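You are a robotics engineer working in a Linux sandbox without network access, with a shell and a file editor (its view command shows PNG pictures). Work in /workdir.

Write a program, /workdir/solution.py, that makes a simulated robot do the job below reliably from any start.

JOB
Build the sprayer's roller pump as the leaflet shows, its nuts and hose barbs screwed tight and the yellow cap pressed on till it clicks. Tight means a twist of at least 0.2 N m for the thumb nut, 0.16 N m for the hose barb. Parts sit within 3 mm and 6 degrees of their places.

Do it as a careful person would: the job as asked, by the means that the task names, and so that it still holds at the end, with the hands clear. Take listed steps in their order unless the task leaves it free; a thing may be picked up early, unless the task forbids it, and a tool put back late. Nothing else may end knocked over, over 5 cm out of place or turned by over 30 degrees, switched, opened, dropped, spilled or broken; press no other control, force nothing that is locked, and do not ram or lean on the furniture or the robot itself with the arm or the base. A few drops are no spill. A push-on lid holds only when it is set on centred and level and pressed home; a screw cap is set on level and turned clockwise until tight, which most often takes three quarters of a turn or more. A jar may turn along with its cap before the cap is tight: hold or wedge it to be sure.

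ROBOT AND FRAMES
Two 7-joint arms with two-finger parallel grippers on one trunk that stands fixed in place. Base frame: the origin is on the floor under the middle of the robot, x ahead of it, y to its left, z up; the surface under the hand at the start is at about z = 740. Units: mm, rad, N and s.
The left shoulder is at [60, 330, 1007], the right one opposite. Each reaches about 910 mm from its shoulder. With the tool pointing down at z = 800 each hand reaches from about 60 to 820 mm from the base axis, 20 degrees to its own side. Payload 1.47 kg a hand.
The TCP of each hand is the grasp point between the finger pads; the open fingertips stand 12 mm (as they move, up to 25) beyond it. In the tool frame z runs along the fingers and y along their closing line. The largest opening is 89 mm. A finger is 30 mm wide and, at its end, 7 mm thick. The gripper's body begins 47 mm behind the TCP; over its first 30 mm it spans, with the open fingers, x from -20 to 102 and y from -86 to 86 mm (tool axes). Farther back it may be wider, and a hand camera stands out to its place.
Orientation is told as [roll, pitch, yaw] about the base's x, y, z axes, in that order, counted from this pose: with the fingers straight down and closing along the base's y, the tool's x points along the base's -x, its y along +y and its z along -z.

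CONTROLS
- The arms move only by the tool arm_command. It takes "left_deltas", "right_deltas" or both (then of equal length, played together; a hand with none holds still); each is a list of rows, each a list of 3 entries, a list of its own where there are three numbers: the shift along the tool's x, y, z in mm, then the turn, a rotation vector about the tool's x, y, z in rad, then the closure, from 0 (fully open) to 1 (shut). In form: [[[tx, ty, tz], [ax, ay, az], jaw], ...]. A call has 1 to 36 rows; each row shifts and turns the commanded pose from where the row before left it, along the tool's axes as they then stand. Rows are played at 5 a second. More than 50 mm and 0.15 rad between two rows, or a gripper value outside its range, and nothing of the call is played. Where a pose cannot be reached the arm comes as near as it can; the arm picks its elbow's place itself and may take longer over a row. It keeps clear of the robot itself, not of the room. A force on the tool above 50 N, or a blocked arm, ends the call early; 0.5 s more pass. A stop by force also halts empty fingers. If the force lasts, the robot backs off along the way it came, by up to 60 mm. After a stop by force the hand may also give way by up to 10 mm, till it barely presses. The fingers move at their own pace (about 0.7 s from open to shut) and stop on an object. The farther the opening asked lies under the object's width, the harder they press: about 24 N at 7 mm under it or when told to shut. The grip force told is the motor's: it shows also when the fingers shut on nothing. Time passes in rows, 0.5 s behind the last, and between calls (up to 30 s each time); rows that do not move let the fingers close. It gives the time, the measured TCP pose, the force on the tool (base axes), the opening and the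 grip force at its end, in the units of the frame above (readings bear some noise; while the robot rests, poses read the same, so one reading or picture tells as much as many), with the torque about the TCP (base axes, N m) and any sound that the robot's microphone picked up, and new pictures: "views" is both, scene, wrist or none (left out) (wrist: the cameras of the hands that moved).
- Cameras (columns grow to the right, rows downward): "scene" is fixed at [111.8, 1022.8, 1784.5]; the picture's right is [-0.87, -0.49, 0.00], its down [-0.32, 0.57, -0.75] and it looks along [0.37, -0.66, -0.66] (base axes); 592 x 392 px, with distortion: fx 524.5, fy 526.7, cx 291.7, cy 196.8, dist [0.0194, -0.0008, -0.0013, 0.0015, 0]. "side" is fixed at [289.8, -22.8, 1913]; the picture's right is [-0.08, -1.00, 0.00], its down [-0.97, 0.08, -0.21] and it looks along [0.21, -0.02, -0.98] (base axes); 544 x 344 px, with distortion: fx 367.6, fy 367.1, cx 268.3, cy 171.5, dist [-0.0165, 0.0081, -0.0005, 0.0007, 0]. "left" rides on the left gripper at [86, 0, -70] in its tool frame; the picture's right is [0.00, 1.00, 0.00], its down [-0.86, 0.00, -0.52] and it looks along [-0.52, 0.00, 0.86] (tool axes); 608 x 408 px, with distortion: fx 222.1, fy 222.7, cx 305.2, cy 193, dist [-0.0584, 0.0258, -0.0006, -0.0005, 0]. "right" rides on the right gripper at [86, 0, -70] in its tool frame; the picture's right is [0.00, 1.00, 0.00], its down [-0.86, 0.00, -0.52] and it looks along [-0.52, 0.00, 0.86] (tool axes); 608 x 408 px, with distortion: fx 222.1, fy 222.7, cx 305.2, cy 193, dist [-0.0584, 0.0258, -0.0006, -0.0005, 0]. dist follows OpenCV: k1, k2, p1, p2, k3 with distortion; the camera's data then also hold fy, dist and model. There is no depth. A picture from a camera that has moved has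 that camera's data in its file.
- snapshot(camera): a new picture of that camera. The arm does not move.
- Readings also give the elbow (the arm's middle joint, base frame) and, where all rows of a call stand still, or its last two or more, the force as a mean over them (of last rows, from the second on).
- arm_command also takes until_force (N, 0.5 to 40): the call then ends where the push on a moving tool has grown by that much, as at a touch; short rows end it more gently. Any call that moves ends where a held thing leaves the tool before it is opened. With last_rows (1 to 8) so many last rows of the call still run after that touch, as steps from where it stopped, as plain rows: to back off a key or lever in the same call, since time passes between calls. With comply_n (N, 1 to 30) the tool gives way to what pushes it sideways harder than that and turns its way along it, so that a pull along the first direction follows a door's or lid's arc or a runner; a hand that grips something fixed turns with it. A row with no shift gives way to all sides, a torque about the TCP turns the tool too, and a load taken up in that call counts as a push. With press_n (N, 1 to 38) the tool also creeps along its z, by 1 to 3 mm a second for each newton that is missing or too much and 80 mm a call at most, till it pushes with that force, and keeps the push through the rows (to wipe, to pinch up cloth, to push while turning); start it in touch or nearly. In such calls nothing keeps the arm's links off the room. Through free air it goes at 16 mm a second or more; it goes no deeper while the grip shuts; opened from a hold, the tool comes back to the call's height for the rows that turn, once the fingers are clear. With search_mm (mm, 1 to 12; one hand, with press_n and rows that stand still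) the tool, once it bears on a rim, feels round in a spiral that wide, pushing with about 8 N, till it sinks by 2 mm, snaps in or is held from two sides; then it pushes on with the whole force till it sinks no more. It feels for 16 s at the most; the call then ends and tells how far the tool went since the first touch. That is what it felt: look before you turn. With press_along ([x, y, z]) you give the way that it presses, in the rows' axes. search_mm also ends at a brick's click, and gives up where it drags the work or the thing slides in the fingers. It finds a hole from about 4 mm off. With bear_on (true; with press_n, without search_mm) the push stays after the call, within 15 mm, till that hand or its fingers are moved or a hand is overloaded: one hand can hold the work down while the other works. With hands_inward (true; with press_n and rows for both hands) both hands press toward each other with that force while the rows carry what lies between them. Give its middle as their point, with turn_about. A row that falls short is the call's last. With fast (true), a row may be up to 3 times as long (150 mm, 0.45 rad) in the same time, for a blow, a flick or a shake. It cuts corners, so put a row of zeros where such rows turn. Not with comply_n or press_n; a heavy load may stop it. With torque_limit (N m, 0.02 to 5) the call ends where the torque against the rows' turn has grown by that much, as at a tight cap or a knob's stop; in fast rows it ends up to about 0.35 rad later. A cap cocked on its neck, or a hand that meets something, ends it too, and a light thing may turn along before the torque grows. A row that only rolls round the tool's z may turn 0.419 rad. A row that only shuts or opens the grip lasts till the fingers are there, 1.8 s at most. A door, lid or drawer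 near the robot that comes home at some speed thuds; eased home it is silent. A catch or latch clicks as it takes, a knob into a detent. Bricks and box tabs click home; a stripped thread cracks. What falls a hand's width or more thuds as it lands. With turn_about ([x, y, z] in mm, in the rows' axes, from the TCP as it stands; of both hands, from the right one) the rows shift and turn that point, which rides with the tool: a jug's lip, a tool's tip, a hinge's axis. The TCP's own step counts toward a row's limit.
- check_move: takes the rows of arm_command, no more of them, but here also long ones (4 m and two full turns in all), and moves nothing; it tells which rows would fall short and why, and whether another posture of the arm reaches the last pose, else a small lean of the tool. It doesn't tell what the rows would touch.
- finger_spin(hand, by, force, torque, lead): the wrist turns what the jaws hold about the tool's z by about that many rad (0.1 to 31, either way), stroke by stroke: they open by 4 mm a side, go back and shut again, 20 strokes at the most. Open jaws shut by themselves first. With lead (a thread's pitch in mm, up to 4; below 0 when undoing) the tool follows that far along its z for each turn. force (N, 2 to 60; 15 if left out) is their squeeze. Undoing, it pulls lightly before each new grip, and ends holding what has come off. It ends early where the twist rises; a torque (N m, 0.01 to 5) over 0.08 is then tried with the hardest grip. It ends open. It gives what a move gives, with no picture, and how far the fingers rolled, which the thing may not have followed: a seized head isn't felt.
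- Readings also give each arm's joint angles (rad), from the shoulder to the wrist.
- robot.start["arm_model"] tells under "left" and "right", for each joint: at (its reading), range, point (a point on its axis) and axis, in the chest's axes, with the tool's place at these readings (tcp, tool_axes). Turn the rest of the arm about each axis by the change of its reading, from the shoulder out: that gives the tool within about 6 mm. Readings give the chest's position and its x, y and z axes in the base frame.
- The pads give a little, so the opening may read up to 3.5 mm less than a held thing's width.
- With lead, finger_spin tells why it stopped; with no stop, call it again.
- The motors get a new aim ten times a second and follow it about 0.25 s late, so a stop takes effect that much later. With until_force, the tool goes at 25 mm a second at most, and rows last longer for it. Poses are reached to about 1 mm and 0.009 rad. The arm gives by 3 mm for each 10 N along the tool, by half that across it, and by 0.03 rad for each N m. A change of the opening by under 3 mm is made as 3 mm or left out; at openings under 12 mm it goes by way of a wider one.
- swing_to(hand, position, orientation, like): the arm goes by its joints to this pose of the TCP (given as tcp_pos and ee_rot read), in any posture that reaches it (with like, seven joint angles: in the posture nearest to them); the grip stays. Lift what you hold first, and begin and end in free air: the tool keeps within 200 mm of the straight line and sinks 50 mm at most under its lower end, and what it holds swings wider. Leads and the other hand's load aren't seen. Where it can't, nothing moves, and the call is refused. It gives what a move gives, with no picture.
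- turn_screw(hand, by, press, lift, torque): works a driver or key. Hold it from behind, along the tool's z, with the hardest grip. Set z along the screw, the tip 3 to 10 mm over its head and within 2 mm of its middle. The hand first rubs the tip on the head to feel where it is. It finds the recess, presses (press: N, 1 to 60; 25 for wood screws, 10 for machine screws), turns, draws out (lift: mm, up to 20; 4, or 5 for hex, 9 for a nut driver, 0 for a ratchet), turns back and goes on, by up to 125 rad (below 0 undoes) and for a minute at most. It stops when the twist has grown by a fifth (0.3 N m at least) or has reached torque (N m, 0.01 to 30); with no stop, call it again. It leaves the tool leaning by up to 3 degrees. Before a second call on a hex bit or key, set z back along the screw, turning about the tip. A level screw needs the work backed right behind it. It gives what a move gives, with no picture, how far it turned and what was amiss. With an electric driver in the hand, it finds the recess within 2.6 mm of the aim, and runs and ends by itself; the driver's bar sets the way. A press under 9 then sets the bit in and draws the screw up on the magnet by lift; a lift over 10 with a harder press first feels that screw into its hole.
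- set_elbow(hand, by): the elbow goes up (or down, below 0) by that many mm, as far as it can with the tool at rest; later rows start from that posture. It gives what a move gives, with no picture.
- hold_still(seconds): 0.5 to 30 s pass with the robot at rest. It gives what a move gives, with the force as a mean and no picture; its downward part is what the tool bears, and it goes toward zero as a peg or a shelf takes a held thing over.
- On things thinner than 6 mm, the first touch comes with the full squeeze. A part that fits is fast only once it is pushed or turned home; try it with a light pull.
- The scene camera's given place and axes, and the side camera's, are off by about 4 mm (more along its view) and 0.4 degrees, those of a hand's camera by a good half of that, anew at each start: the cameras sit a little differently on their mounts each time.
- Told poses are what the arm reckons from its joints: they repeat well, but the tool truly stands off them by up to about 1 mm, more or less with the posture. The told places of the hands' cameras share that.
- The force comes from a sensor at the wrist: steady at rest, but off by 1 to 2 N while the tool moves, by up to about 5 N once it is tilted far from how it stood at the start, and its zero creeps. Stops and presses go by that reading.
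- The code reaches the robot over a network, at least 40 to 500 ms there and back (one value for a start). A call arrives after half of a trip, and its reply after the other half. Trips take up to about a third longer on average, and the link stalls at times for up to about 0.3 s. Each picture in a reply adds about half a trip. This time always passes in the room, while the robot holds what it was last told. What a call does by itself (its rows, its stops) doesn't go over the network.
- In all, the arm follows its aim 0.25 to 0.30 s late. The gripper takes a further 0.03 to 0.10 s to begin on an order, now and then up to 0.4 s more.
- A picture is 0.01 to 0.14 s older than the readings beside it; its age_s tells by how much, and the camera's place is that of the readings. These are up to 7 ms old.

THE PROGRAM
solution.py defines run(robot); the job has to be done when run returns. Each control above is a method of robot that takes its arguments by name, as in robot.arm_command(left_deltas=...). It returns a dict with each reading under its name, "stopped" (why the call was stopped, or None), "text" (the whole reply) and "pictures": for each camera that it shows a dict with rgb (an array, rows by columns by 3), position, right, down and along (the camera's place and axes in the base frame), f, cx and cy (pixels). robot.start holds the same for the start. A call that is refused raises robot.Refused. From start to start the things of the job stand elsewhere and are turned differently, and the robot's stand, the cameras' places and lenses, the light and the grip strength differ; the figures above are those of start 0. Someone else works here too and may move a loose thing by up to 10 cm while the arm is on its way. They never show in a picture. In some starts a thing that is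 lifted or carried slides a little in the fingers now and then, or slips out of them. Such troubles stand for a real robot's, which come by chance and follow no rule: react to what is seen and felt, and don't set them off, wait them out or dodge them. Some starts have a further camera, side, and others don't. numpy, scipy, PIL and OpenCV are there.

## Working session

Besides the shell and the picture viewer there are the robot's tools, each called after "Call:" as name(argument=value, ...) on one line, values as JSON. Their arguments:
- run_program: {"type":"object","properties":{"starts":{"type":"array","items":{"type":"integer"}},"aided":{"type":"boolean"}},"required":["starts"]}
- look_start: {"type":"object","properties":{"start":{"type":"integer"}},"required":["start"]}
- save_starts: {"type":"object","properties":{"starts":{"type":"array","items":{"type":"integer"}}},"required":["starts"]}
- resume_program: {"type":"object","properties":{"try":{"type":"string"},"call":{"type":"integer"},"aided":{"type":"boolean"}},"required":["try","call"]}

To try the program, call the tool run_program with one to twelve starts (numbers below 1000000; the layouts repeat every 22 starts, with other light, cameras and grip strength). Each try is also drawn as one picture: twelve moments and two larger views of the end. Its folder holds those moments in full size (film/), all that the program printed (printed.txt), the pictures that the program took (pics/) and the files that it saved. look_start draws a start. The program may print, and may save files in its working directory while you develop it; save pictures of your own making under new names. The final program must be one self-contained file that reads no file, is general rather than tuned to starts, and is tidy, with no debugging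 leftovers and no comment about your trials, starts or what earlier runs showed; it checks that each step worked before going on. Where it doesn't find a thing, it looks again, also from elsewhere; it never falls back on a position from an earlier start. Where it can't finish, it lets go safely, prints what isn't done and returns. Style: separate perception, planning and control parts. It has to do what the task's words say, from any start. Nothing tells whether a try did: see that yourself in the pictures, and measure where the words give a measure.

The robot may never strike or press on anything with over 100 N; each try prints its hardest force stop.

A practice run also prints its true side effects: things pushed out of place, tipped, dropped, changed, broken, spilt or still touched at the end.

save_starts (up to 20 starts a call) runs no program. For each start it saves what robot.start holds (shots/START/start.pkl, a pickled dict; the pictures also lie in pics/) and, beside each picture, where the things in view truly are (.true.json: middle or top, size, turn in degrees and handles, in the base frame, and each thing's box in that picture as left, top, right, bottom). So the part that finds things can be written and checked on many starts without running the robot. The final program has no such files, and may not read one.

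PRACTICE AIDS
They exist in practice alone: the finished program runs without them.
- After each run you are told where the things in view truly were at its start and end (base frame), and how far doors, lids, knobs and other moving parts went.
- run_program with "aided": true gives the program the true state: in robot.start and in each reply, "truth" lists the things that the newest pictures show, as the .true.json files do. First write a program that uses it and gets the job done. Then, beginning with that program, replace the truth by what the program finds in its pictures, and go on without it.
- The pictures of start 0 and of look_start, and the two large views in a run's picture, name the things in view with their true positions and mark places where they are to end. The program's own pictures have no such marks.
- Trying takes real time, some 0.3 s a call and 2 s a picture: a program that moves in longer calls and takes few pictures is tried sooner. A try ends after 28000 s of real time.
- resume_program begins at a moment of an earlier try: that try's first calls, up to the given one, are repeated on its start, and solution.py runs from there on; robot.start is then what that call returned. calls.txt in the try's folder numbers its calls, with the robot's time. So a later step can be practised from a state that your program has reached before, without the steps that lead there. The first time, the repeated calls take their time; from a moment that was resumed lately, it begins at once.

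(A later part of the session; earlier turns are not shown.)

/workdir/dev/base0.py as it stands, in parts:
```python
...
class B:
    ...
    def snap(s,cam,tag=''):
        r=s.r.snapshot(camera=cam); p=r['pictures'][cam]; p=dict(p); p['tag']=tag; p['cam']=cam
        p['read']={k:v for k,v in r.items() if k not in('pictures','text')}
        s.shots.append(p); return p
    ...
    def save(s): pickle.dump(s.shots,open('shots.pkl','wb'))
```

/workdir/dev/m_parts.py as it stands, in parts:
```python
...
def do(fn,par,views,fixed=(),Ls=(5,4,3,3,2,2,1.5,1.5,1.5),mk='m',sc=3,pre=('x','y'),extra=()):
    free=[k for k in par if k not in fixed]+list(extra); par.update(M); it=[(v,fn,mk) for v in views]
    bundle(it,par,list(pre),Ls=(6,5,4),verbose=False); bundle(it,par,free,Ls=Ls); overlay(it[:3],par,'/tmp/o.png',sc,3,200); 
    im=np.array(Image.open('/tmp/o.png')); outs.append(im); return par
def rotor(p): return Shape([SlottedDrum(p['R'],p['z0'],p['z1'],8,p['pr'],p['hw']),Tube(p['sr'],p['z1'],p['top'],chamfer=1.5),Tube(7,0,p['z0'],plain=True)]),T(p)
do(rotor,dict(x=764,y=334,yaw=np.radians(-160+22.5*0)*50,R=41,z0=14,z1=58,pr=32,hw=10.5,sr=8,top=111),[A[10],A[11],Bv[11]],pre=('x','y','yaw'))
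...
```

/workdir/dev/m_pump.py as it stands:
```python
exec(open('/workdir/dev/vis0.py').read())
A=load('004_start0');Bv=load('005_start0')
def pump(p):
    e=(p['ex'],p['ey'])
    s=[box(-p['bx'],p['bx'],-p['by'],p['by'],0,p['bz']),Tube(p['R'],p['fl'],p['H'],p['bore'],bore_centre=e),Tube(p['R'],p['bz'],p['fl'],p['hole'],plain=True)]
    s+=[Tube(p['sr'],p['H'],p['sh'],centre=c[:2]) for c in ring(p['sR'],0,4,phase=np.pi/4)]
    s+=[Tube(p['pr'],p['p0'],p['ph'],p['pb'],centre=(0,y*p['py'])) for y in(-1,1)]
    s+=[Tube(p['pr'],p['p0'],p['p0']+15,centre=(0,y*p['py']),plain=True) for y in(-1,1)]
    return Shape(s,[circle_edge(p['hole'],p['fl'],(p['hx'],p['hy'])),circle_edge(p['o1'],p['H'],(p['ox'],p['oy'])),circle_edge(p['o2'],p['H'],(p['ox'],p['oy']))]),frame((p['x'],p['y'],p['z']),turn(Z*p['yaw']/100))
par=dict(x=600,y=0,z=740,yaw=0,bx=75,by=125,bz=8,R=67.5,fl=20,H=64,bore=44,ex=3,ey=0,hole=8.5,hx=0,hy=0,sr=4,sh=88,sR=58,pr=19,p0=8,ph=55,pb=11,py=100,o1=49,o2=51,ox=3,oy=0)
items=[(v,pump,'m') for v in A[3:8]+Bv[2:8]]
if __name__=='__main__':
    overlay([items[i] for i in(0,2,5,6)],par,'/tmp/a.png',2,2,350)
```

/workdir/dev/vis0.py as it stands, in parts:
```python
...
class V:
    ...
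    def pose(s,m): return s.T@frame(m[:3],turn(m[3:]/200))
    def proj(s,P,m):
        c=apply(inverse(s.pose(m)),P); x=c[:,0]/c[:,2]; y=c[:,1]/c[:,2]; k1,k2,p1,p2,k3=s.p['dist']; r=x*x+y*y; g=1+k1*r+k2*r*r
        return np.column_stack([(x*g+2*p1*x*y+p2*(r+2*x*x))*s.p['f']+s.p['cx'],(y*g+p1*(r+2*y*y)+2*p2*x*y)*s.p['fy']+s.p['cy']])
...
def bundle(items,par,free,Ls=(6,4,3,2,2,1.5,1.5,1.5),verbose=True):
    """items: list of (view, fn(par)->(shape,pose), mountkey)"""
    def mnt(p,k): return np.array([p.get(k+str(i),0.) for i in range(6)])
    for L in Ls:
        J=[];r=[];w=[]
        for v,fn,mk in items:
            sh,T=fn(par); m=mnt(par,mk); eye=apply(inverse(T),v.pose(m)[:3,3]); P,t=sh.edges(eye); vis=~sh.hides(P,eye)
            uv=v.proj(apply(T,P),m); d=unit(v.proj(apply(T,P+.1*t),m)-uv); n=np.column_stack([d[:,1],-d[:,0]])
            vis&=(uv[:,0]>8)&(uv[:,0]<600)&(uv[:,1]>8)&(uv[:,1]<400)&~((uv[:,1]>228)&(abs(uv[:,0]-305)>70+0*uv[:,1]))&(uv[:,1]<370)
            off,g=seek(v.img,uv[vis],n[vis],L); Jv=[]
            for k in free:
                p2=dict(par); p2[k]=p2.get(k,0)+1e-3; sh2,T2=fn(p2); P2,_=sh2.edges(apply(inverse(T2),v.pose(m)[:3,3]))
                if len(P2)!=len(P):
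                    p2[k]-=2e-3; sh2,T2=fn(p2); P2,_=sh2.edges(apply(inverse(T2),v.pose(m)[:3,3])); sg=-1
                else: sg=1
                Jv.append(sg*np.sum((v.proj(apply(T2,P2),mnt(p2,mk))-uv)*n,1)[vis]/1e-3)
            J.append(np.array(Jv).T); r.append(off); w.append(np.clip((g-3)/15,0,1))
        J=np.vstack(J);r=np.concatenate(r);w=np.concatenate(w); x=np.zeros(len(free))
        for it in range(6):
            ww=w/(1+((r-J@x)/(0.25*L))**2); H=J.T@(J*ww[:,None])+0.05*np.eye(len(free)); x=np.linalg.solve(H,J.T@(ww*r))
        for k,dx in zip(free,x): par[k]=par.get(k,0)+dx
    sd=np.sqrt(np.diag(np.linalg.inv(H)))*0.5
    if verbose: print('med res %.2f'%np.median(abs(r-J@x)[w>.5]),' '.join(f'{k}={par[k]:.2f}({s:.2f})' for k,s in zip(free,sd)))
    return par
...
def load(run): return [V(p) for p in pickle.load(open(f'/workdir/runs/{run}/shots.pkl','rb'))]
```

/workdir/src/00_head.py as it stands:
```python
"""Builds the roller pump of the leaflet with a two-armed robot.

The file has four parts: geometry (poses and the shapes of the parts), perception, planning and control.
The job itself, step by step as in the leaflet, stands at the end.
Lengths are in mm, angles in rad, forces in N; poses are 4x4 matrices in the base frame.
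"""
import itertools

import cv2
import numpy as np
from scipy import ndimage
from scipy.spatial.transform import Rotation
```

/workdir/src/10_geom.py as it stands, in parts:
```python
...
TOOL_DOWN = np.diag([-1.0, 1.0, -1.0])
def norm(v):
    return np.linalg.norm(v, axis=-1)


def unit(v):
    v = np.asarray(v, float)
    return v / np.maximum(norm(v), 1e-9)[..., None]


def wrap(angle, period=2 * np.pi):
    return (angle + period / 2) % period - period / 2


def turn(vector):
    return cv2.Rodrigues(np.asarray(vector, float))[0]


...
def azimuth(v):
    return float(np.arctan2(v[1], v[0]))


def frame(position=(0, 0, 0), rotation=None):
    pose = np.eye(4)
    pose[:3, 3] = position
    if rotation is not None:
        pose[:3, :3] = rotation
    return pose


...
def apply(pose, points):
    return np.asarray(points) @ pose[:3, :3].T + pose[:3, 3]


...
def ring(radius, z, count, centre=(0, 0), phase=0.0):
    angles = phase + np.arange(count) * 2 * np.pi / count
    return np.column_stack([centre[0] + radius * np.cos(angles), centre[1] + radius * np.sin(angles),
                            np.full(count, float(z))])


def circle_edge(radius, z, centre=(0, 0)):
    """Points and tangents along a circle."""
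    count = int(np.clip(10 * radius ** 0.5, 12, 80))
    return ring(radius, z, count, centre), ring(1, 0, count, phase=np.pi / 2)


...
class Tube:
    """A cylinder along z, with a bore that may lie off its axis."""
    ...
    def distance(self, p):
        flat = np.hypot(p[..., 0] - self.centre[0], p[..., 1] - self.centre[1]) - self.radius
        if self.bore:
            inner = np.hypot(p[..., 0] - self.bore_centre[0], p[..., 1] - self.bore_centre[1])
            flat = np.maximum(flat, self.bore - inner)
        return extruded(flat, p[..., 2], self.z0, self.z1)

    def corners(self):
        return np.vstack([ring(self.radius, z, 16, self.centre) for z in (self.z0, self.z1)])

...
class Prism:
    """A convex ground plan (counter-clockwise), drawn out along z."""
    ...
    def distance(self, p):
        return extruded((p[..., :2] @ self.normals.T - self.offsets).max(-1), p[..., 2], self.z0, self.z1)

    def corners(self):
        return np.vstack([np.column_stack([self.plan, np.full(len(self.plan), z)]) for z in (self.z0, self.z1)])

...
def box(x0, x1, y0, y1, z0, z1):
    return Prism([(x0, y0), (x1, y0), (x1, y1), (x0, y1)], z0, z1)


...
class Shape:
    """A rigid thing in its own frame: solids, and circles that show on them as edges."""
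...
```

View /tmp/a.png

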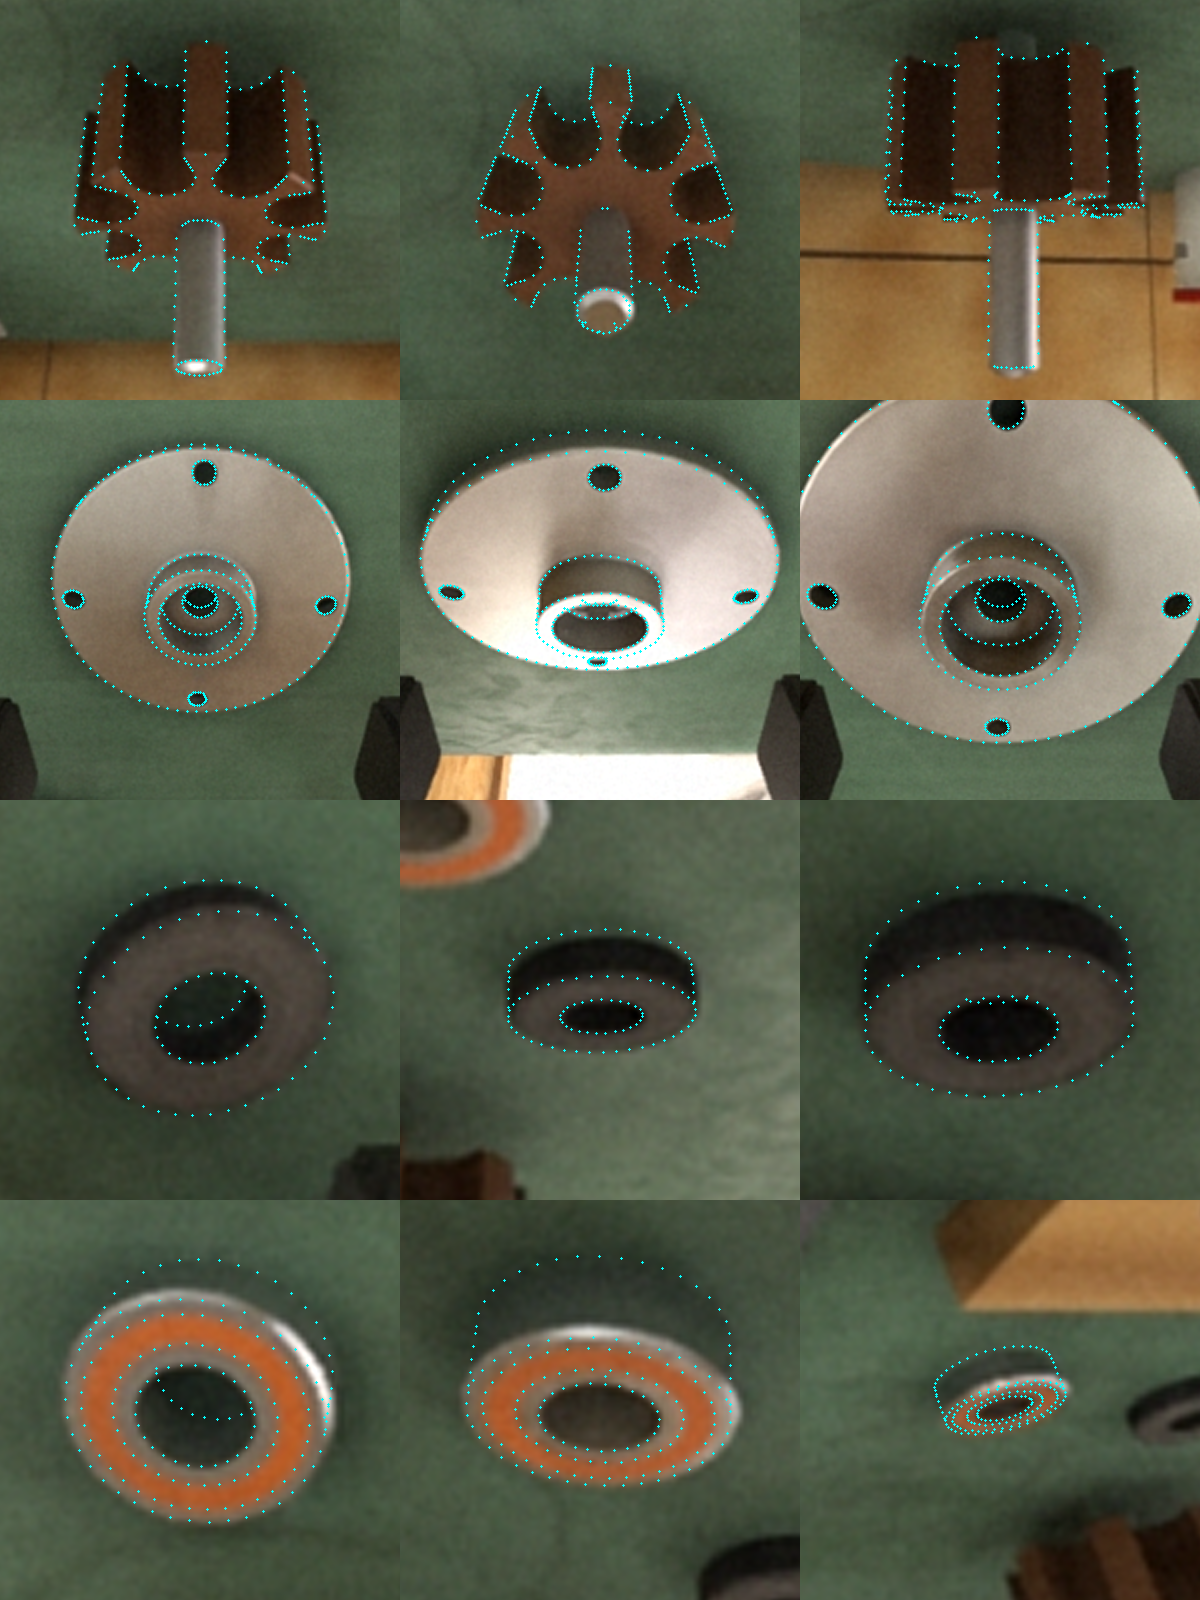

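```bash
cd /workdir; cat > dev/m_parts2.py <<'EOF'
src=open('/workdir/dev/m_parts.py').read(); exec(src[:src.index('def rotor')])
def T(p): return frame((p['x'],p['y'],741.2),turn(Z*p.get('yaw',0)/50))
def cap(p): return Shape([Tube(p['R'],0,p['H'],chamfer=1.5)]),T(p)
def hit(v,u,z):
    m=np.array([M['m%d'%i] for i in range(6)]); Tc=v.pose(m); d=Tc[:3,:3]@np.array([(u[0]-305.2)/222.1,(u[1]-193)/222.7,1]); return Tc[:3,3]+d*(z-Tc[2,3])/d[2]
c=hit(A[6],(130+(1452-770)/2.2,50+(748-528)/2.2),755); print(c)
do(cap,dict(x=c[0],y=c[1],R=12,H=22),[A[6],A[7],A[5],Bv[2],Bv[3]],sc=5)
def barb(p):
    s=[Tube(p['tr'],0,p['h0'],chamfer=1),Prism(ring(p['hr'],0,6,phase=np.pi/6),p['h0'],p['h1']),Tube(p['br'],p['h1'],p['L'])]
    return Shape(s),frame((p['x'],p['y'],p['z']),turn(Z*p['yaw']/50)@turn(Y*(np.pi/2+p['tilt']/50)))@frame((0,0,-20))
c=hit(A[6],(130+(900-770)/2.2,50+(680-528)/2.2),754); d=hit(A[6],(130+(825-770)/2.2,50+(650-528)/2.2),754); print(c,d)
do(barb,dict(x=c[0],y=c[1],z=754.5,yaw=azimuth(d-c)*50,tilt=0,tr=10.3,h0=12,h1=26,hr=15.5,br=9,L=55),[A[6],A[7],A[0],Bv[3],Bv[4],Bv[5]],sc=5,pre=('x','y','yaw'))
def nut(p): return Shape([Tube(p['R'],p['h0'],p['H'],p['hole']),Tube(p['r0'],0,p['h0'])]),T(p)
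do(nut,dict(x=469,y=-132,R=13,H=23,h0=8,r0=9,hole=4),[A[5],Bv[2],A[3],A[4],Bv[3]],sc=5)
def rack(p): return Shape([box(-p['a'],p['a'],-p['b'],p['b'],0,p['H'])],[circle_edge(p['r'],p['H'],(i*p['dx'],j*p['dy'])) for i in(-.5,.5) for j in (-1.5,-.5,.5,1.5)]),T(p)
S0=pickle.load(open('shots/0/start.pkl','rb'))['pictures']; L0=V(S0['left'])
c=hit(L0,(80,195),762);print(c)
do(rack,dict(x=c[0],y=c[1],yaw=0,a=42,b=82,H=20,r=10,dx=42,dy=41),[L0,A[3],A[5],A[4],Bv[2]],sc=2.5,Ls=(8,6,5,4,3,2,2),pre=('x','y','yaw'))
Image.fromarray(np.vstack(outs)).save('/tmp/a.png')
def blk(p): return Shape([box(-p['a'],p['a'],-p['b'],p['b'],0,p['H'])],[circle_edge(p['r'],p['H'])]),T(p)
c=hit(L0,(337,183),765);print(c)
do(blk,dict(x=c[0],y=c[1],yaw=0,a=37,b=37,H=25,r=8),[L0,Bv[14],Bv[12],A[7]],sc=2.5,Ls=(8,6,5,4,3,2,2),pre=('x','y','yaw'))
def rol(p): return Shape([Tube(p['R'],0,p['H'],chamfer=1.2)]),T(p)
do(rol,dict(x=750,y=21,R=9.5,H=44),[A[0],A[6],A[7],Bv[4],Bv[5]],sc=5)
EOF
python3 dev/m_parts2.py
```

```text
[457.60987578 -23.36991891 755.        ]Traceback (most recent call last):
  File "/workdir/dev/m_parts2.py", line 7, in <module>
    do(cap,dict(x=c[0],y=c[1],R=12,H=22),[A[6],A[7],A[5],Bv[2],Bv[3]],sc=5)
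    ~~^^^^^^^^^^^^^^^^^^^^^^^^^^^^^^^^^^^^^^^^^^^^^^^^^^^^^^^^^^^^^^^^^^^^^
  File "<string>", line 8, in do
  File "<string>", line 29, in bundle
  File "<string>", line 15, in seek
cv2.error: OpenCV(4.12.0) /io/opencv/modules/imgproc/src/imgwarp.cpp:1703: error: (-215:Assertion failed) !_map1.empty() in function 'remap'
```

View /tmp/a.png

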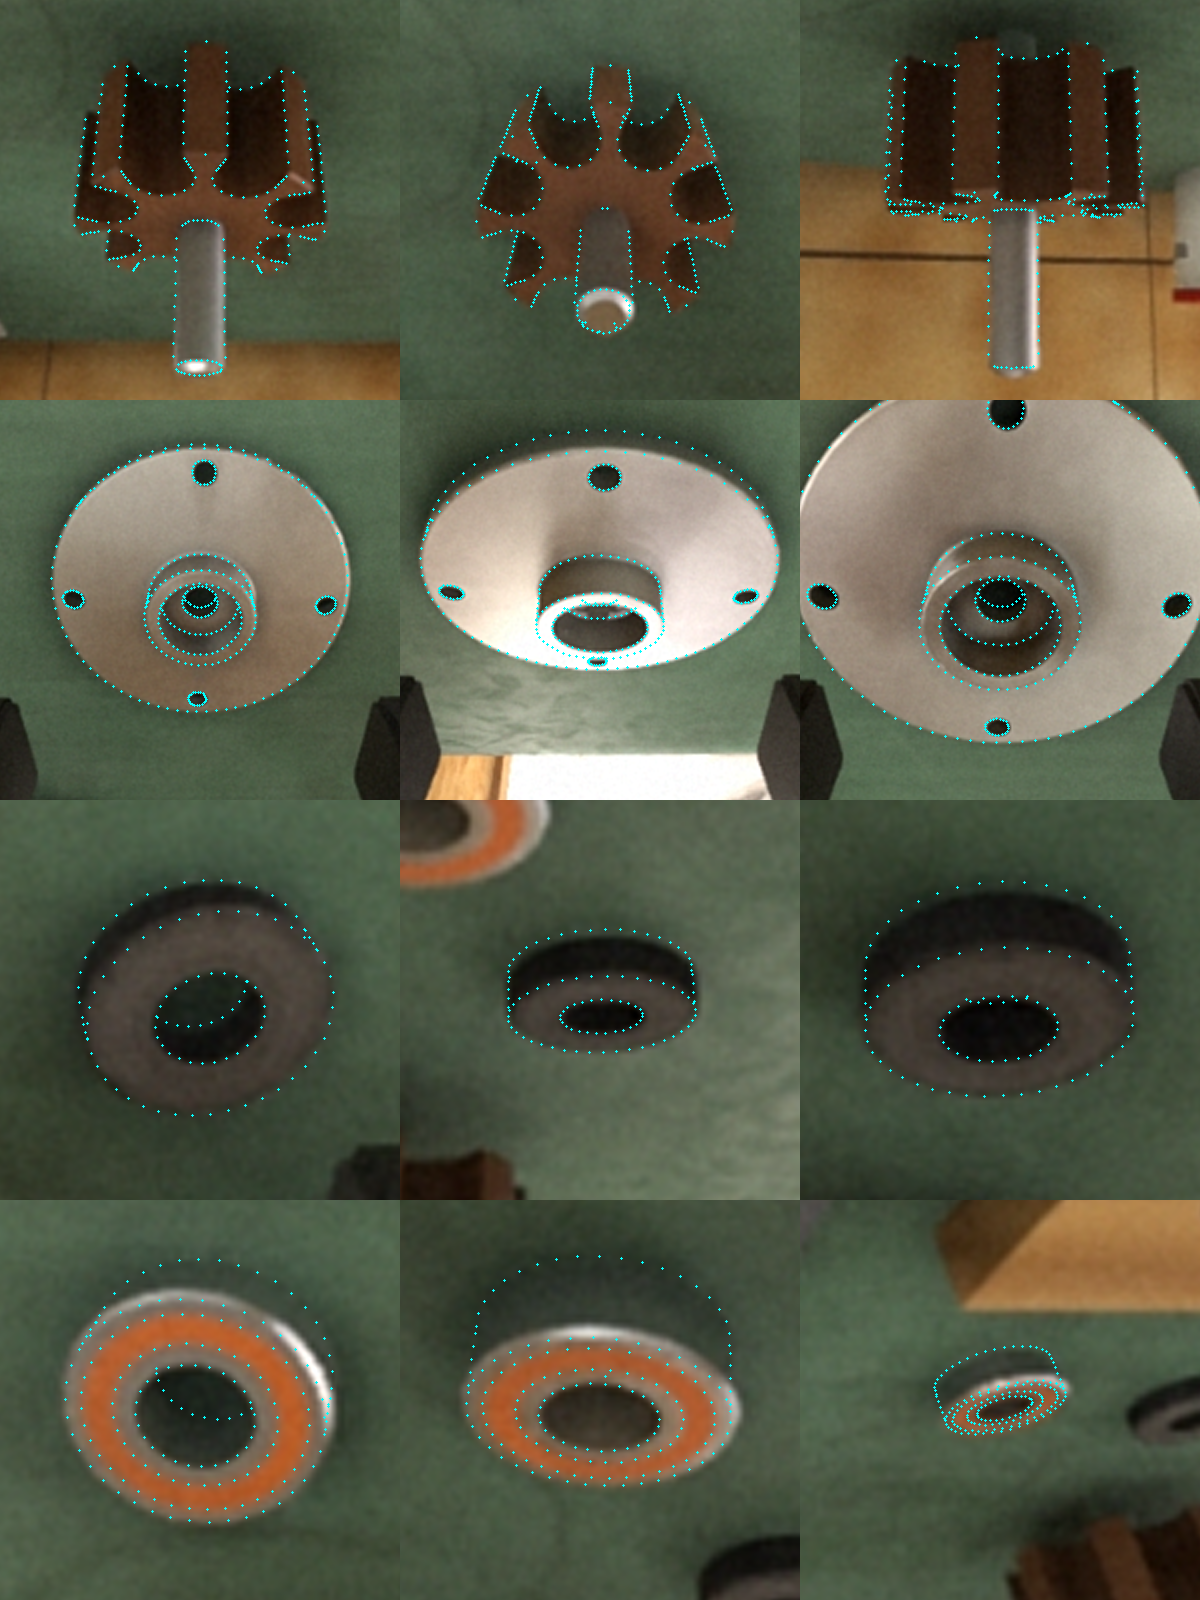

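```bash
cd /workdir; sed -i 's/^            off,g=seek/            if not vis.any(): continue\n            off,g=seek/' dev/vis0.py; python3 dev/m_parts2.py && python3 -c "
from PIL import Image
Image.open('/tmp/a.png').resize((900,1200)).save('/tmp/a.png')"
```

```text
[457.60987578 -23.36991891 755.        ]
med res 0.25 x=454.01(0.06) y=-23.40(0.05) R=12.21(0.04) H=21.28(0.10)
[708.50965499 -55.43525903 754.        ] [736.67691897 -67.86736372 754.        ]
med res 0.19 x=708.94(0.06) y=-57.98(0.04) z=755.62(0.11) yaw=-18.42(0.13) tilt=6.45(0.19) tr=9.01(0.07) h0=11.39(0.07) h1=24.57(0.12) hr=15.38(0.06) br=9.44(0.09) L=51.46(0.15)
med res 0.19 x=469.64(0.04) y=-131.69(0.07) R=12.65(0.04) H=22.96(0.10) h0=10.98(0.18) r0=7.70(0.12) hole=4.05(0.05)
[ 573.53005678 -278.80066969  762.        ]
med res 0.17 x=585.92(0.05) y=-285.07(0.10) yaw=-0.36(0.03) a=47.40(0.05) b=89.43(0.09) H=14.72(0.07) r=10.12(0.03) dx=49.92(0.07) dy=43.76(0.04)
[547.80548544 217.53872588 765.        ]
med res 0.14 x=550.41(0.08) y=215.04(0.10) yaw=-0.09(0.12) a=42.37(0.08) b=42.53(0.10) H=24.33(0.13) r=8.33(0.11)
med res 0.36 x=749.59(0.10) y=21.30(0.09) R=9.81(0.05) H=43.08(0.16)
```

View /tmp/a.png

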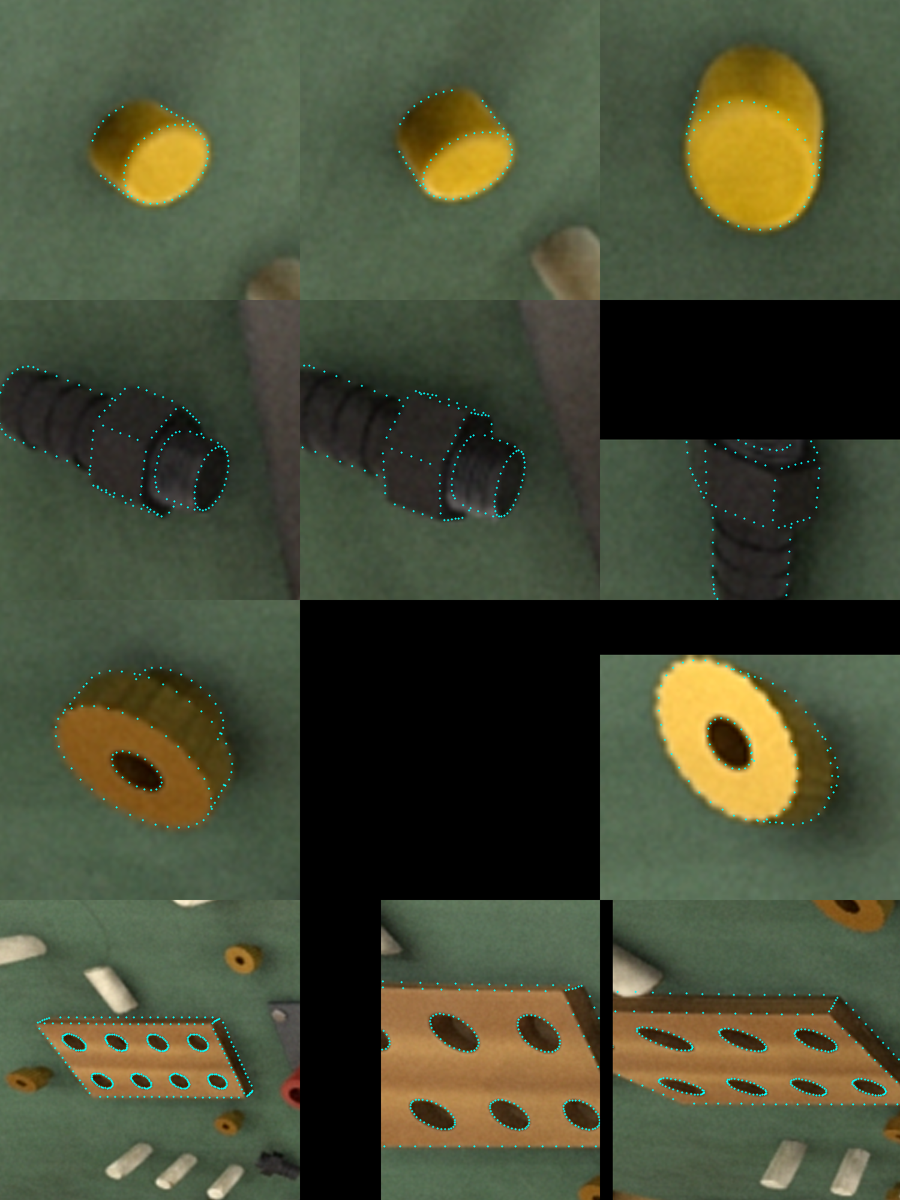

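```bash
cd /workdir; cat > dev/m_grip.py <<'EOF'
exec(open('/workdir/dev/vis0.py').read())
Bv=load('005_start0');A=load('004_start0')
# rectify portraits onto the tool's planes (2.5 px/mm)
def rect(v,R,plane):
    a,z=np.meshgrid(np.arange(-120,120,.4),np.arange(-130,40,.4))
    P=np.stack([a,0*a,z],-1) if plane=='x' else np.stack([0*a,a,z],-1)
    uv=v.proj(P.reshape(-1,3)@R.T+[430.3,149.7,960],np.zeros(6)).reshape(*a.shape,2).astype(np.float32)
    im=cv2.remap(v.p['rgb'],uv[...,0],uv[...,1],cv2.INTER_CUBIC)
    for g in range(-120,120,20): cv2.line(im,(int((g+120)*2.5),0),(int((g+120)*2.5),425),(255,0,0) if g==0 else (0,160,255),1)
    for g in range(-120,40,20): cv2.line(im,(0,int((g+130)*2.5)),(600,int((g+130)*2.5)),(255,0,0) if g==0 else (0,160,255),1)
    return im
D=lambda y: turn(Z*y)@TOOL_DOWN
Image.fromarray(np.vstack([np.hstack([rect(Bv[12],D(np.pi/2),'y'),rect(Bv[16],D(-np.pi/2),'y')]),np.hstack([rect(Bv[17],D(-np.pi/2),'y'),rect(Bv[15],D(np.pi),'x')])])).save('/tmp/a.png')
pp=pickle.load(open('/tmp/par.pkl','rb')); m=np.array([pp['m%d'%i] for i in range(6)])
def ray(v,u,m):
    T=v.pose(m); K=np.array([[v.p['f'],0,v.p['cx']],[0,v.p['fy'],v.p['cy']],[0,0,1]]); x=cv2.undistortPoints(np.array([[u]],float),K,np.array(v.p['dist']))[0,0]; return T[:3,3],unit(T[:3,:3]@np.append(x,1))
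def tri(rs):
    Am=sum(np.eye(3)-np.outer(d,d) for o,d in rs); return np.linalg.solve(Am,sum((np.eye(3)-np.outer(d,d))@o for o,d in rs))
for u in ((315/2.5,288/2.5),(1066/2.5,290/2.5)):
    o,d=ray(A[0],u,m); print('leaf foot',o+d*(741-o[2])/d[2])
S0=pickle.load(open('shots/0/start.pkl','rb'))['pictures']; z6=np.zeros(6)
print('top left',tri([ray(V(S0['side']),(160+73/5,37/5),z6),ray(V(S0['scene']),(166,121),z6)]))
o,d=ray(A[10],(180+(921-750)/3,100+391/3),m); print('rear foot',o+d*(741-o[2])/d[2])
o,d=ray(V(S0['side']),(57,66),z6); print('jar lid',o+d*(840-o[2])/d[2])
o,d=ray(V(S0['side']),(397,36),z6); print('jar lid',o+d*(840-o[2])/d[2])
print('jar',tri([ray(V(S0['side']),(57,63),z6),ray(V(S0['scene']),(62,288),z6)]))
EOF
python3 dev/m_grip.py
```

```text
leaf foot [ 833.03994171 -233.21093017  741.        ]
leaf foot [836.53610291 198.11489279 741.        ]
top left [ 951.48154345  179.61964685 1042.41229228]
rear foot [1029.13464227  189.49525924  741.        ]
jar lid [921.78286115 608.50262985 840.        ]
jar lid [ 942.43808373 -494.06973847  840.        ]
jar [934.97680489 609.39727256 843.03309452]
```

View /tmp/a.png

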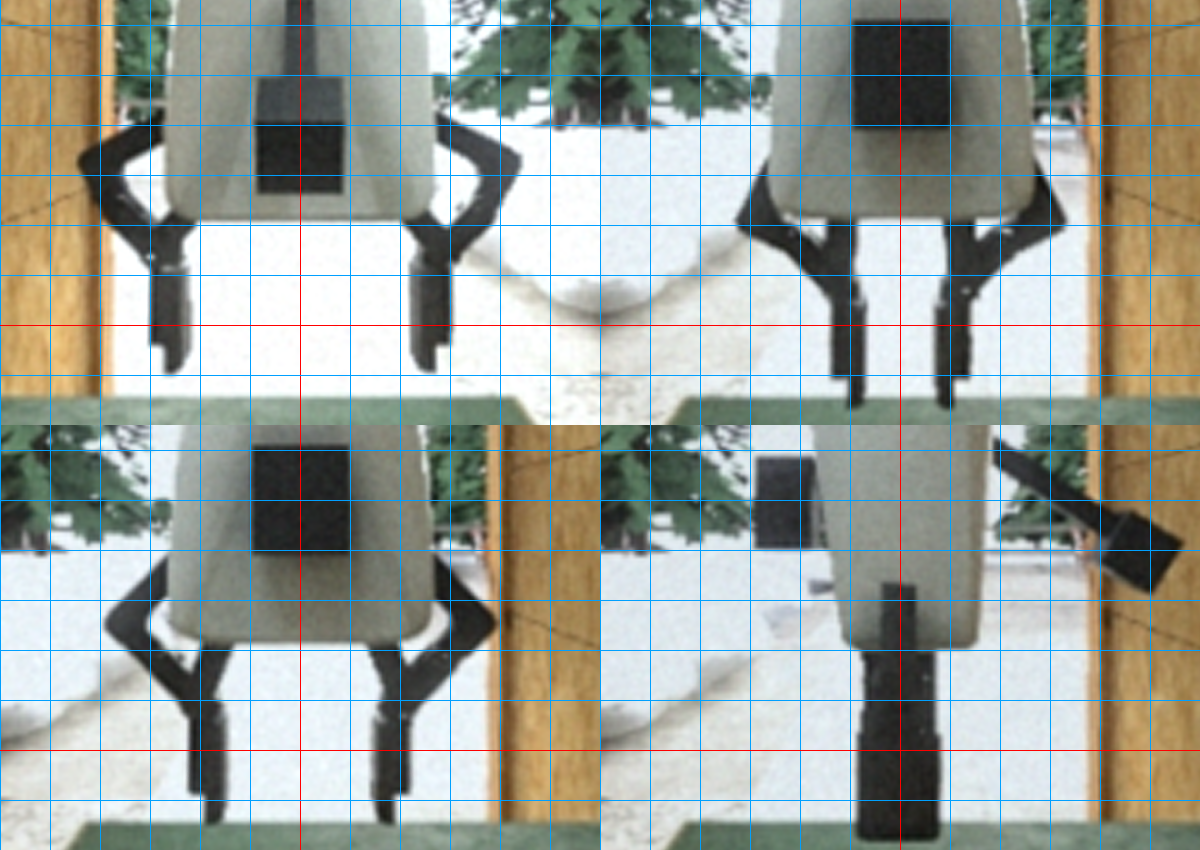

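```bash
cd /workdir
cat > src/12_parts.py <<'EOF'
# The pump body stands on the table; x points away from the side that bears the lettering.
BASE_TOP, FLOOR, FACE, STUD_TOP, PORT_TOP = 8.0, 30.6, 75.5, 98.4, 56.1
BORE_RADIUS, BORE_CENTRE = 44.6, (-2.0, 0.0)
STUDS = ring(58.0, 0, 4, phase=np.pi / 4)
PORTS = np.array([[0, 100.0, 0], [0, -100.0, 0]])
SLOTS, SLOT_RADIUS = 8, 32.8
STUB, PLATE_THICKNESS, POCKET_FLOOR, BOSS_TOP = 18.0, 8.0, 5.0, 24.0
THREAD_LENGTH = 11.5

BODY = Shape(
    [box(-78.3, 78.3, -133.3, 133.3, 0, BASE_TOP),
     Tube(67.6, BASE_TOP, FACE, BORE_RADIUS, bore_centre=BORE_CENTRE),
     Tube(60, BASE_TOP, FLOOR, 7.7, plain=True)]
    + [Tube(3.8, FACE, STUD_TOP, centre=stud[:2]) for stud in STUDS]
    + [Tube(18.5, BASE_TOP, PORT_TOP, 10.3, centre=port[:2]) for port in PORTS]
    + [Tube(14, BASE_TOP, 42, centre=port[:2] * share, plain=True) for port in PORTS for share in (0.75, 1)]
    + [Tube(7, BASE_TOP, 13, centre=(x, y), plain=True) for x in (-66, 66) for y in (-121, 121)],
    [circle_edge(7.7, FLOOR), circle_edge(48.8, FACE), circle_edge(51.2, FACE)])
RACK = Shape([box(-47.5, 47.5, -89.5, 89.5, 0, 15)],
             [circle_edge(10.1, 15, (25 * i, 22 * j)) for i in (-1, 1) for j in (-3, -1, 1, 3)])
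BLOCK = Shape([box(-42.5, 42.5, -42.5, 42.5, 0, 24.3)], [circle_edge(8.3, 24.3)])

# The leaflet is a tent. Its shape is drawn out along its foot edge; LEAFLET_STANDING sets it on that edge.
LEAFLET_WIDTH = 431.0
LEAFLET = Shape([Prism([(0, 0), (197, 0), (98.5, 292)], -LEAFLET_WIDTH / 2, LEAFLET_WIDTH / 2)])
LEAFLET_STANDING = frame(rotation=turn(X * np.pi / 2))


def fingertip(width):
    """How far the fingertips stand beyond the TCP: they swing on parallel links."""
    return np.sqrt(54.7 ** 2 - (width / 2 - 9.4) ** 2) - 29.6


# The gripper's solids are drawn out along the tool's x; GRIPPER_IN_TOOL takes them to the tool frame.
GRIPPER_IN_TOOL = frame(rotation=np.column_stack([Y, Z, X]))
CAMERA_IN_TOOL = np.array([86.0, 0.0, -70.0])


@functools.lru_cache(maxsize=None)
def gripper(width):
    """The gripper at an opening in whole mm. The first four solids are the fingers."""
    half, tip = width / 2, fingertip(width)
    pads = [box(*sorted(side * (half + y) for y in (0, thick)), tip - back, tip - front, -15.3, 15.3)
            for thick, front, back in ((7, 0, 12), (13.5, 12, 50)) for side in (-1, 1)]
    link = np.array([(half + 14, tip - 42), (half + 3, tip - 50), (45, -92), (66 + half / 2, tip - 80)])
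    links = [Prism(link, -12, 12), Prism(link[::-1] * [-1, 1], -12, 12)]
    body = [box(-55, 55, -85, -47, -24, 30), box(-52, 52, -150, -85, -37, 38), box(-19, 19, -123, -84, -59, -37)]
    camera = [box(-15, 15, -102, -63, 78, 113), box(-8, 8, -130, -85, 38, 78)]
    return Shape(pads + links + body + camera)


@functools.lru_cache(maxsize=None)
def gripper_skin(width):
    """Points on the fingers, and on the rest of the gripper, in the tool frame."""
    skins = []
    for index, solid in enumerate(gripper(width).solids):
        c = solid.corners()
        spacing = 5 if index < 4 else 9
        counts = [int(np.ceil(norm(c[k] - c[0]) / spacing)) + 1 for k in (1, 3, 4)]
        grid = np.stack(np.meshgrid(*[np.linspace(0, 1, n) for n in counts]), -1).reshape(-1, 3)
        u, v, w = grid[((grid == 0) | (grid == 1)).any(axis=1)].T[..., None]
        flat = (1 - v) * ((1 - u) * c[0] + u * c[1]) + v * ((1 - u) * c[3] + u * c[2])
        skins.append(apply(GRIPPER_IN_TOOL, flat + w * (c[4] - c[0])))
    return np.vstack(skins[:4]), np.vstack(skins[4:])


class Kinematics:
    """An arm's joints. Postures are sought with the elbow straight up, the third joint at zero."""

    FREE = [0, 1, 3, 4, 5, 6]
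    LEAST_BEND = 0.72

    def __init__(self, model, chest):
        self.home = np.array(model['at'])
        self.limits = np.array(model['range'])
        self.points = apply(chest, model['point'])
        self.axes = unit(model['axis']) @ chest[:3, :3].T
        self.tool = chest @ frame(model['tcp'], Rotation.from_matrix(np.transpose(model['tool_axes'])).as_matrix())
        self.shoulder = self.points[0]

    def forward(self, angles):
        """Tool poses, joint points and joint axes for rows of joint angles."""
        count = len(angles)
        chain = np.tile(np.eye(4), (count, 1, 1))
        points, axes = np.zeros((count, 7, 3)), np.zeros((count, 7, 3))
        for i, (point, axis) in enumerate(zip(self.points, self.axes)):
            points[:, i] = chain[:, :3, :3] @ point + chain[:, :3, 3]
            axes[:, i] = chain[:, :3, :3] @ axis
            link = np.tile(np.eye(4), (count, 1, 1))
            link[:, :3, :3] = Rotation.from_rotvec(np.outer(angles[:, i] - self.home[i], axis)).as_matrix()
            link[:, :3, 3] = point - link[:, :3, :3] @ point
            chain = chain @ link
        return chain @ self.tool, points, axes

    def solve(self, poses):
        """Joint angles for tool poses, and which of them are well within the arm's reach."""
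        poses = np.asarray(poses).reshape(-1, 4, 4)
        out = poses[:, :3, 3] - 200 * poses[:, :3, 2] - self.shoulder
        bearing = np.arctan2(out[:, 1], out[:, 0])
        angles = np.tile([0, 0.3, 0, 1.8, 0, 1.0, 0], (len(poses), 1))
        angles[:, 0] = bearing * np.sign(self.axes[0, 2])
        tools, _, axes = self.forward(angles)
        across = np.cross(tools[:, :3, 1], poses[:, :3, 1])
        angles[:, 6] = np.arctan2(np.sum(across * axes[:, 6], 1), np.sum(tools[:, :3, 1] * poses[:, :3, 1], 1))
        for _ in range(25):
            tools, points, axes = self.forward(angles)
            spin = Rotation.from_matrix(poses[:, :3, :3] @ tools[:, :3, :3].transpose(0, 2, 1)).as_rotvec()
            error = np.hstack([(poses[:, :3, 3] - tools[:, :3, 3]) / 300, spin])
            if norm(error).max() < 1e-3:
                break
            lever = np.cross(axes, tools[:, None, :3, 3] - points) / 300
            effect = np.concatenate([lever, axes], axis=2)[:, self.FREE]
            step = np.linalg.solve(effect @ effect.transpose(0, 2, 1) + 5e-4 * np.eye(6), effect @ error[..., None])
            angles[:, self.FREE] += step[..., 0] / np.maximum(1, abs(step).max(axis=1) / 0.4)
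        angles[:, 6] = wrap(angles[:, 6])
        within = ((angles > self.limits[:, 0] + 0.15) & (angles < self.limits[:, 1] - 0.15)).all(axis=1)
        return angles, within & (norm(error) < 4e-3) & (angles[:, 3] > self.LEAST_BEND) & (angles[:, 5] > 0.15)

    def reaches(self, pose):
        return bool(self.solve(pose)[1].all())

    def balls(self, angles):
        """Centres of balls, 50 mm in radius, that cover wrist and forearm."""
        tools, points, axes = self.forward(np.atleast_2d(angles))
        elbow, wrist = points[:, 3], points[:, 5]
        neck = [tools[:, :3, 3] - back * tools[:, :3, 2] for back in (175, 210, 245)]
        forearm = [wrist + share * (elbow - wrist) + side * 45 * axes[:, 5]
                   for share in (0, 0.2, 0.4, 0.7) for side in (-1, 1)]
        return np.stack(neck + forearm + [(neck[2] + wrist) / 2], axis=1)


EOF
sed -i 's/^import itertools/import functools\nimport itertools/' src/00_head.py
cat > dev/collect.py <<'EOF'
import pickle,time
def tool_pose(p,yaw,lean=0.):
    return frame(p,turn(Z*yaw)@turn(Y*lean)@TOOL_DOWN)
class D:
    def __init__(s,robot):
        s.r=robot; s.last=robot.start; s.shots=[]
        ch=frame(robot.start['chest position'],np.array(robot.start['chest axes']).T)
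        s.k={h:Kinematics(robot.start['arm_model'][h],ch) for h in('left','right')}
    def swing(s,h,T):
        k=s.k[h]; T=T.copy()
        for i in range(40):
            q,ok=k.solve(T)
            if ok[0]: break
            T[:2,3]+=unit((k.shoulder-T[:3,3])[:2])*8
        else: print('no ik',h,T[:3,3],q); return False
        try: s.last=s.r.swing_to(hand=h,position=T[:3,3].tolist(),orientation=Rotation.from_matrix(T[:3,:3]@TOOL_DOWN).as_euler('xyz').tolist(),like=q[0].tolist())
        except s.r.Refused as e: print('refused',e,T[:3,3],q); return False
        if s.last['stopped']: print(s.last['stopped'])
        return True
    def snap(s,h,tag):
        p=dict(s.r.snapshot(camera=h)['pictures'][h]); p.update(tag=tag,cam=h,read={k:v for k,v in s.last.items() if k not in('pictures','text')}); s.shots.append(p)
def run(robot):
    d=D(robot); ps=[]
    for cam in ('left','right'):
        p=dict(robot.start['pictures'][cam]); p.update(tag='start',cam=cam,read={k:v for k,v in robot.start.items() if k not in('pictures','text')}); d.shots.append(p)
    p=robot.start['pictures']['left']; im=p['rgb'].astype(float)
    m=(im[...,0]>1.9*im[...,1])&(im[...,0]>50)&(im[...,1]<1.25*im[...,2])
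    v,u=np.nonzero(m); r=p['along']+np.outer((u-p['cx'])/p['f'],p['right'])+np.outer((v-p['cy'])/p['f'],p['down'])
    P=p['position']+r*((785-p['position'][2])/r[:,2])[:,None]
    c=np.median(P[(P[:,0]>400)&(P[:,0]<730)&(abs(P[:,1])<300)],0)
    park={'left':tool_pose([330,480,1020],np.pi/2+.5),'right':tool_pose([330,-480,1020],-np.pi/2-.5)}
    d.swing('left',park['left'])
    for h,sg in(('right',-1),('left',1)):
        for x,y in((-220,100),(-220,380),(-50,380),(110,350),(110,90),(-50,130)):
            d.swing(h,tool_pose([c[0]+x,c[1]+sg*y,960],np.pi,0.4)); d.snap(h,'survey')
        b=azimuth(c-d.k[h].shoulder)
        for a in (.25,.75,1.25,1.75):
            d.swing(h,tool_pose([c[0],c[1],895],b+a*np.pi)); d.snap(h,'calib')
        d.swing(h,park[h])
    pickle.dump(d.shots,open('shots.pkl','wb'))
EOF
cat src/00_head.py src/10_geom.py src/12_parts.py dev/collect.py > solution.py
cat > /tmp/t.py <<'EOF'
import pickle,time
exec(open('solution.py').read())
st=pickle.load(open('shots/0/start.pkl','rb'))
ch=frame(st['chest position'],np.array(st['chest axes']).T)
for h in('left','right'):
    k=Kinematics(st['arm_model'][h],ch)
    t=time.time(); q,ok=k.solve([tool_pose([600,0,850],a,l) for l in (0,.5,-.5,1.) for a in np.arange(0,6.2,.5)]); print(time.time()-t,ok.reshape(4,-1).astype(int)); print(q[[0,3,6,42,48]].round(2))
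print([len(a) for a in gripper_skin(30)], gripper(30).distance(np.array([[40,-55,0],[-40,-55,0],[0,0,0.]])))
EOF
python3 /tmp/t.py
```

```text
0.02627277374267578 [[1 1 1 1 1 1 1 1 1 1 1 0 1]
 [0 1 1 1 1 1 1 1 1 1 0 0 0]
 [1 1 1 1 0 0 0 0 1 1 1 1 1]
 [0 0 1 1 1 0 1 1 1 0 0 0 0]]
[[ 0.55  0.67  0.    1.44 -0.    1.04 -2.59]
 [ 0.55  0.67  0.    1.44 -0.    1.04 -1.09]
 [ 0.55  0.67  0.    1.44 -0.    1.04  0.41]
 [ 0.28  0.64  0.    1.72  1.27  1.04 -2.22]
 [ 0.84  1.23  0.    0.65 -0.78  1.88  2.21]]
0.025513410568237305 [[1 0 1 1 1 1 1 1 1 1 1 1 1]
 [0 0 0 0 1 1 1 1 1 1 1 1 0]
 [1 0 1 1 1 1 0 0 0 0 1 1 1]
 [0 0 0 0 1 1 1 1 1 1 1 0 0]]
[[ 0.55  0.67  0.    1.44 -0.    1.04 -2.59]
 [ 0.55  0.67  0.    1.44 -0.    1.04  2.19]
 [ 0.55  0.67  0.    1.44 -0.    1.04  0.69]
 [ 0.8   1.25  0.    0.6  -0.6   2.06  2.4 ]
 [ 0.36  0.53  0.    1.91  1.56  0.79 -2.26]]
[576, 1468] [-9.22729958 -9.22729958 15.        ]
```

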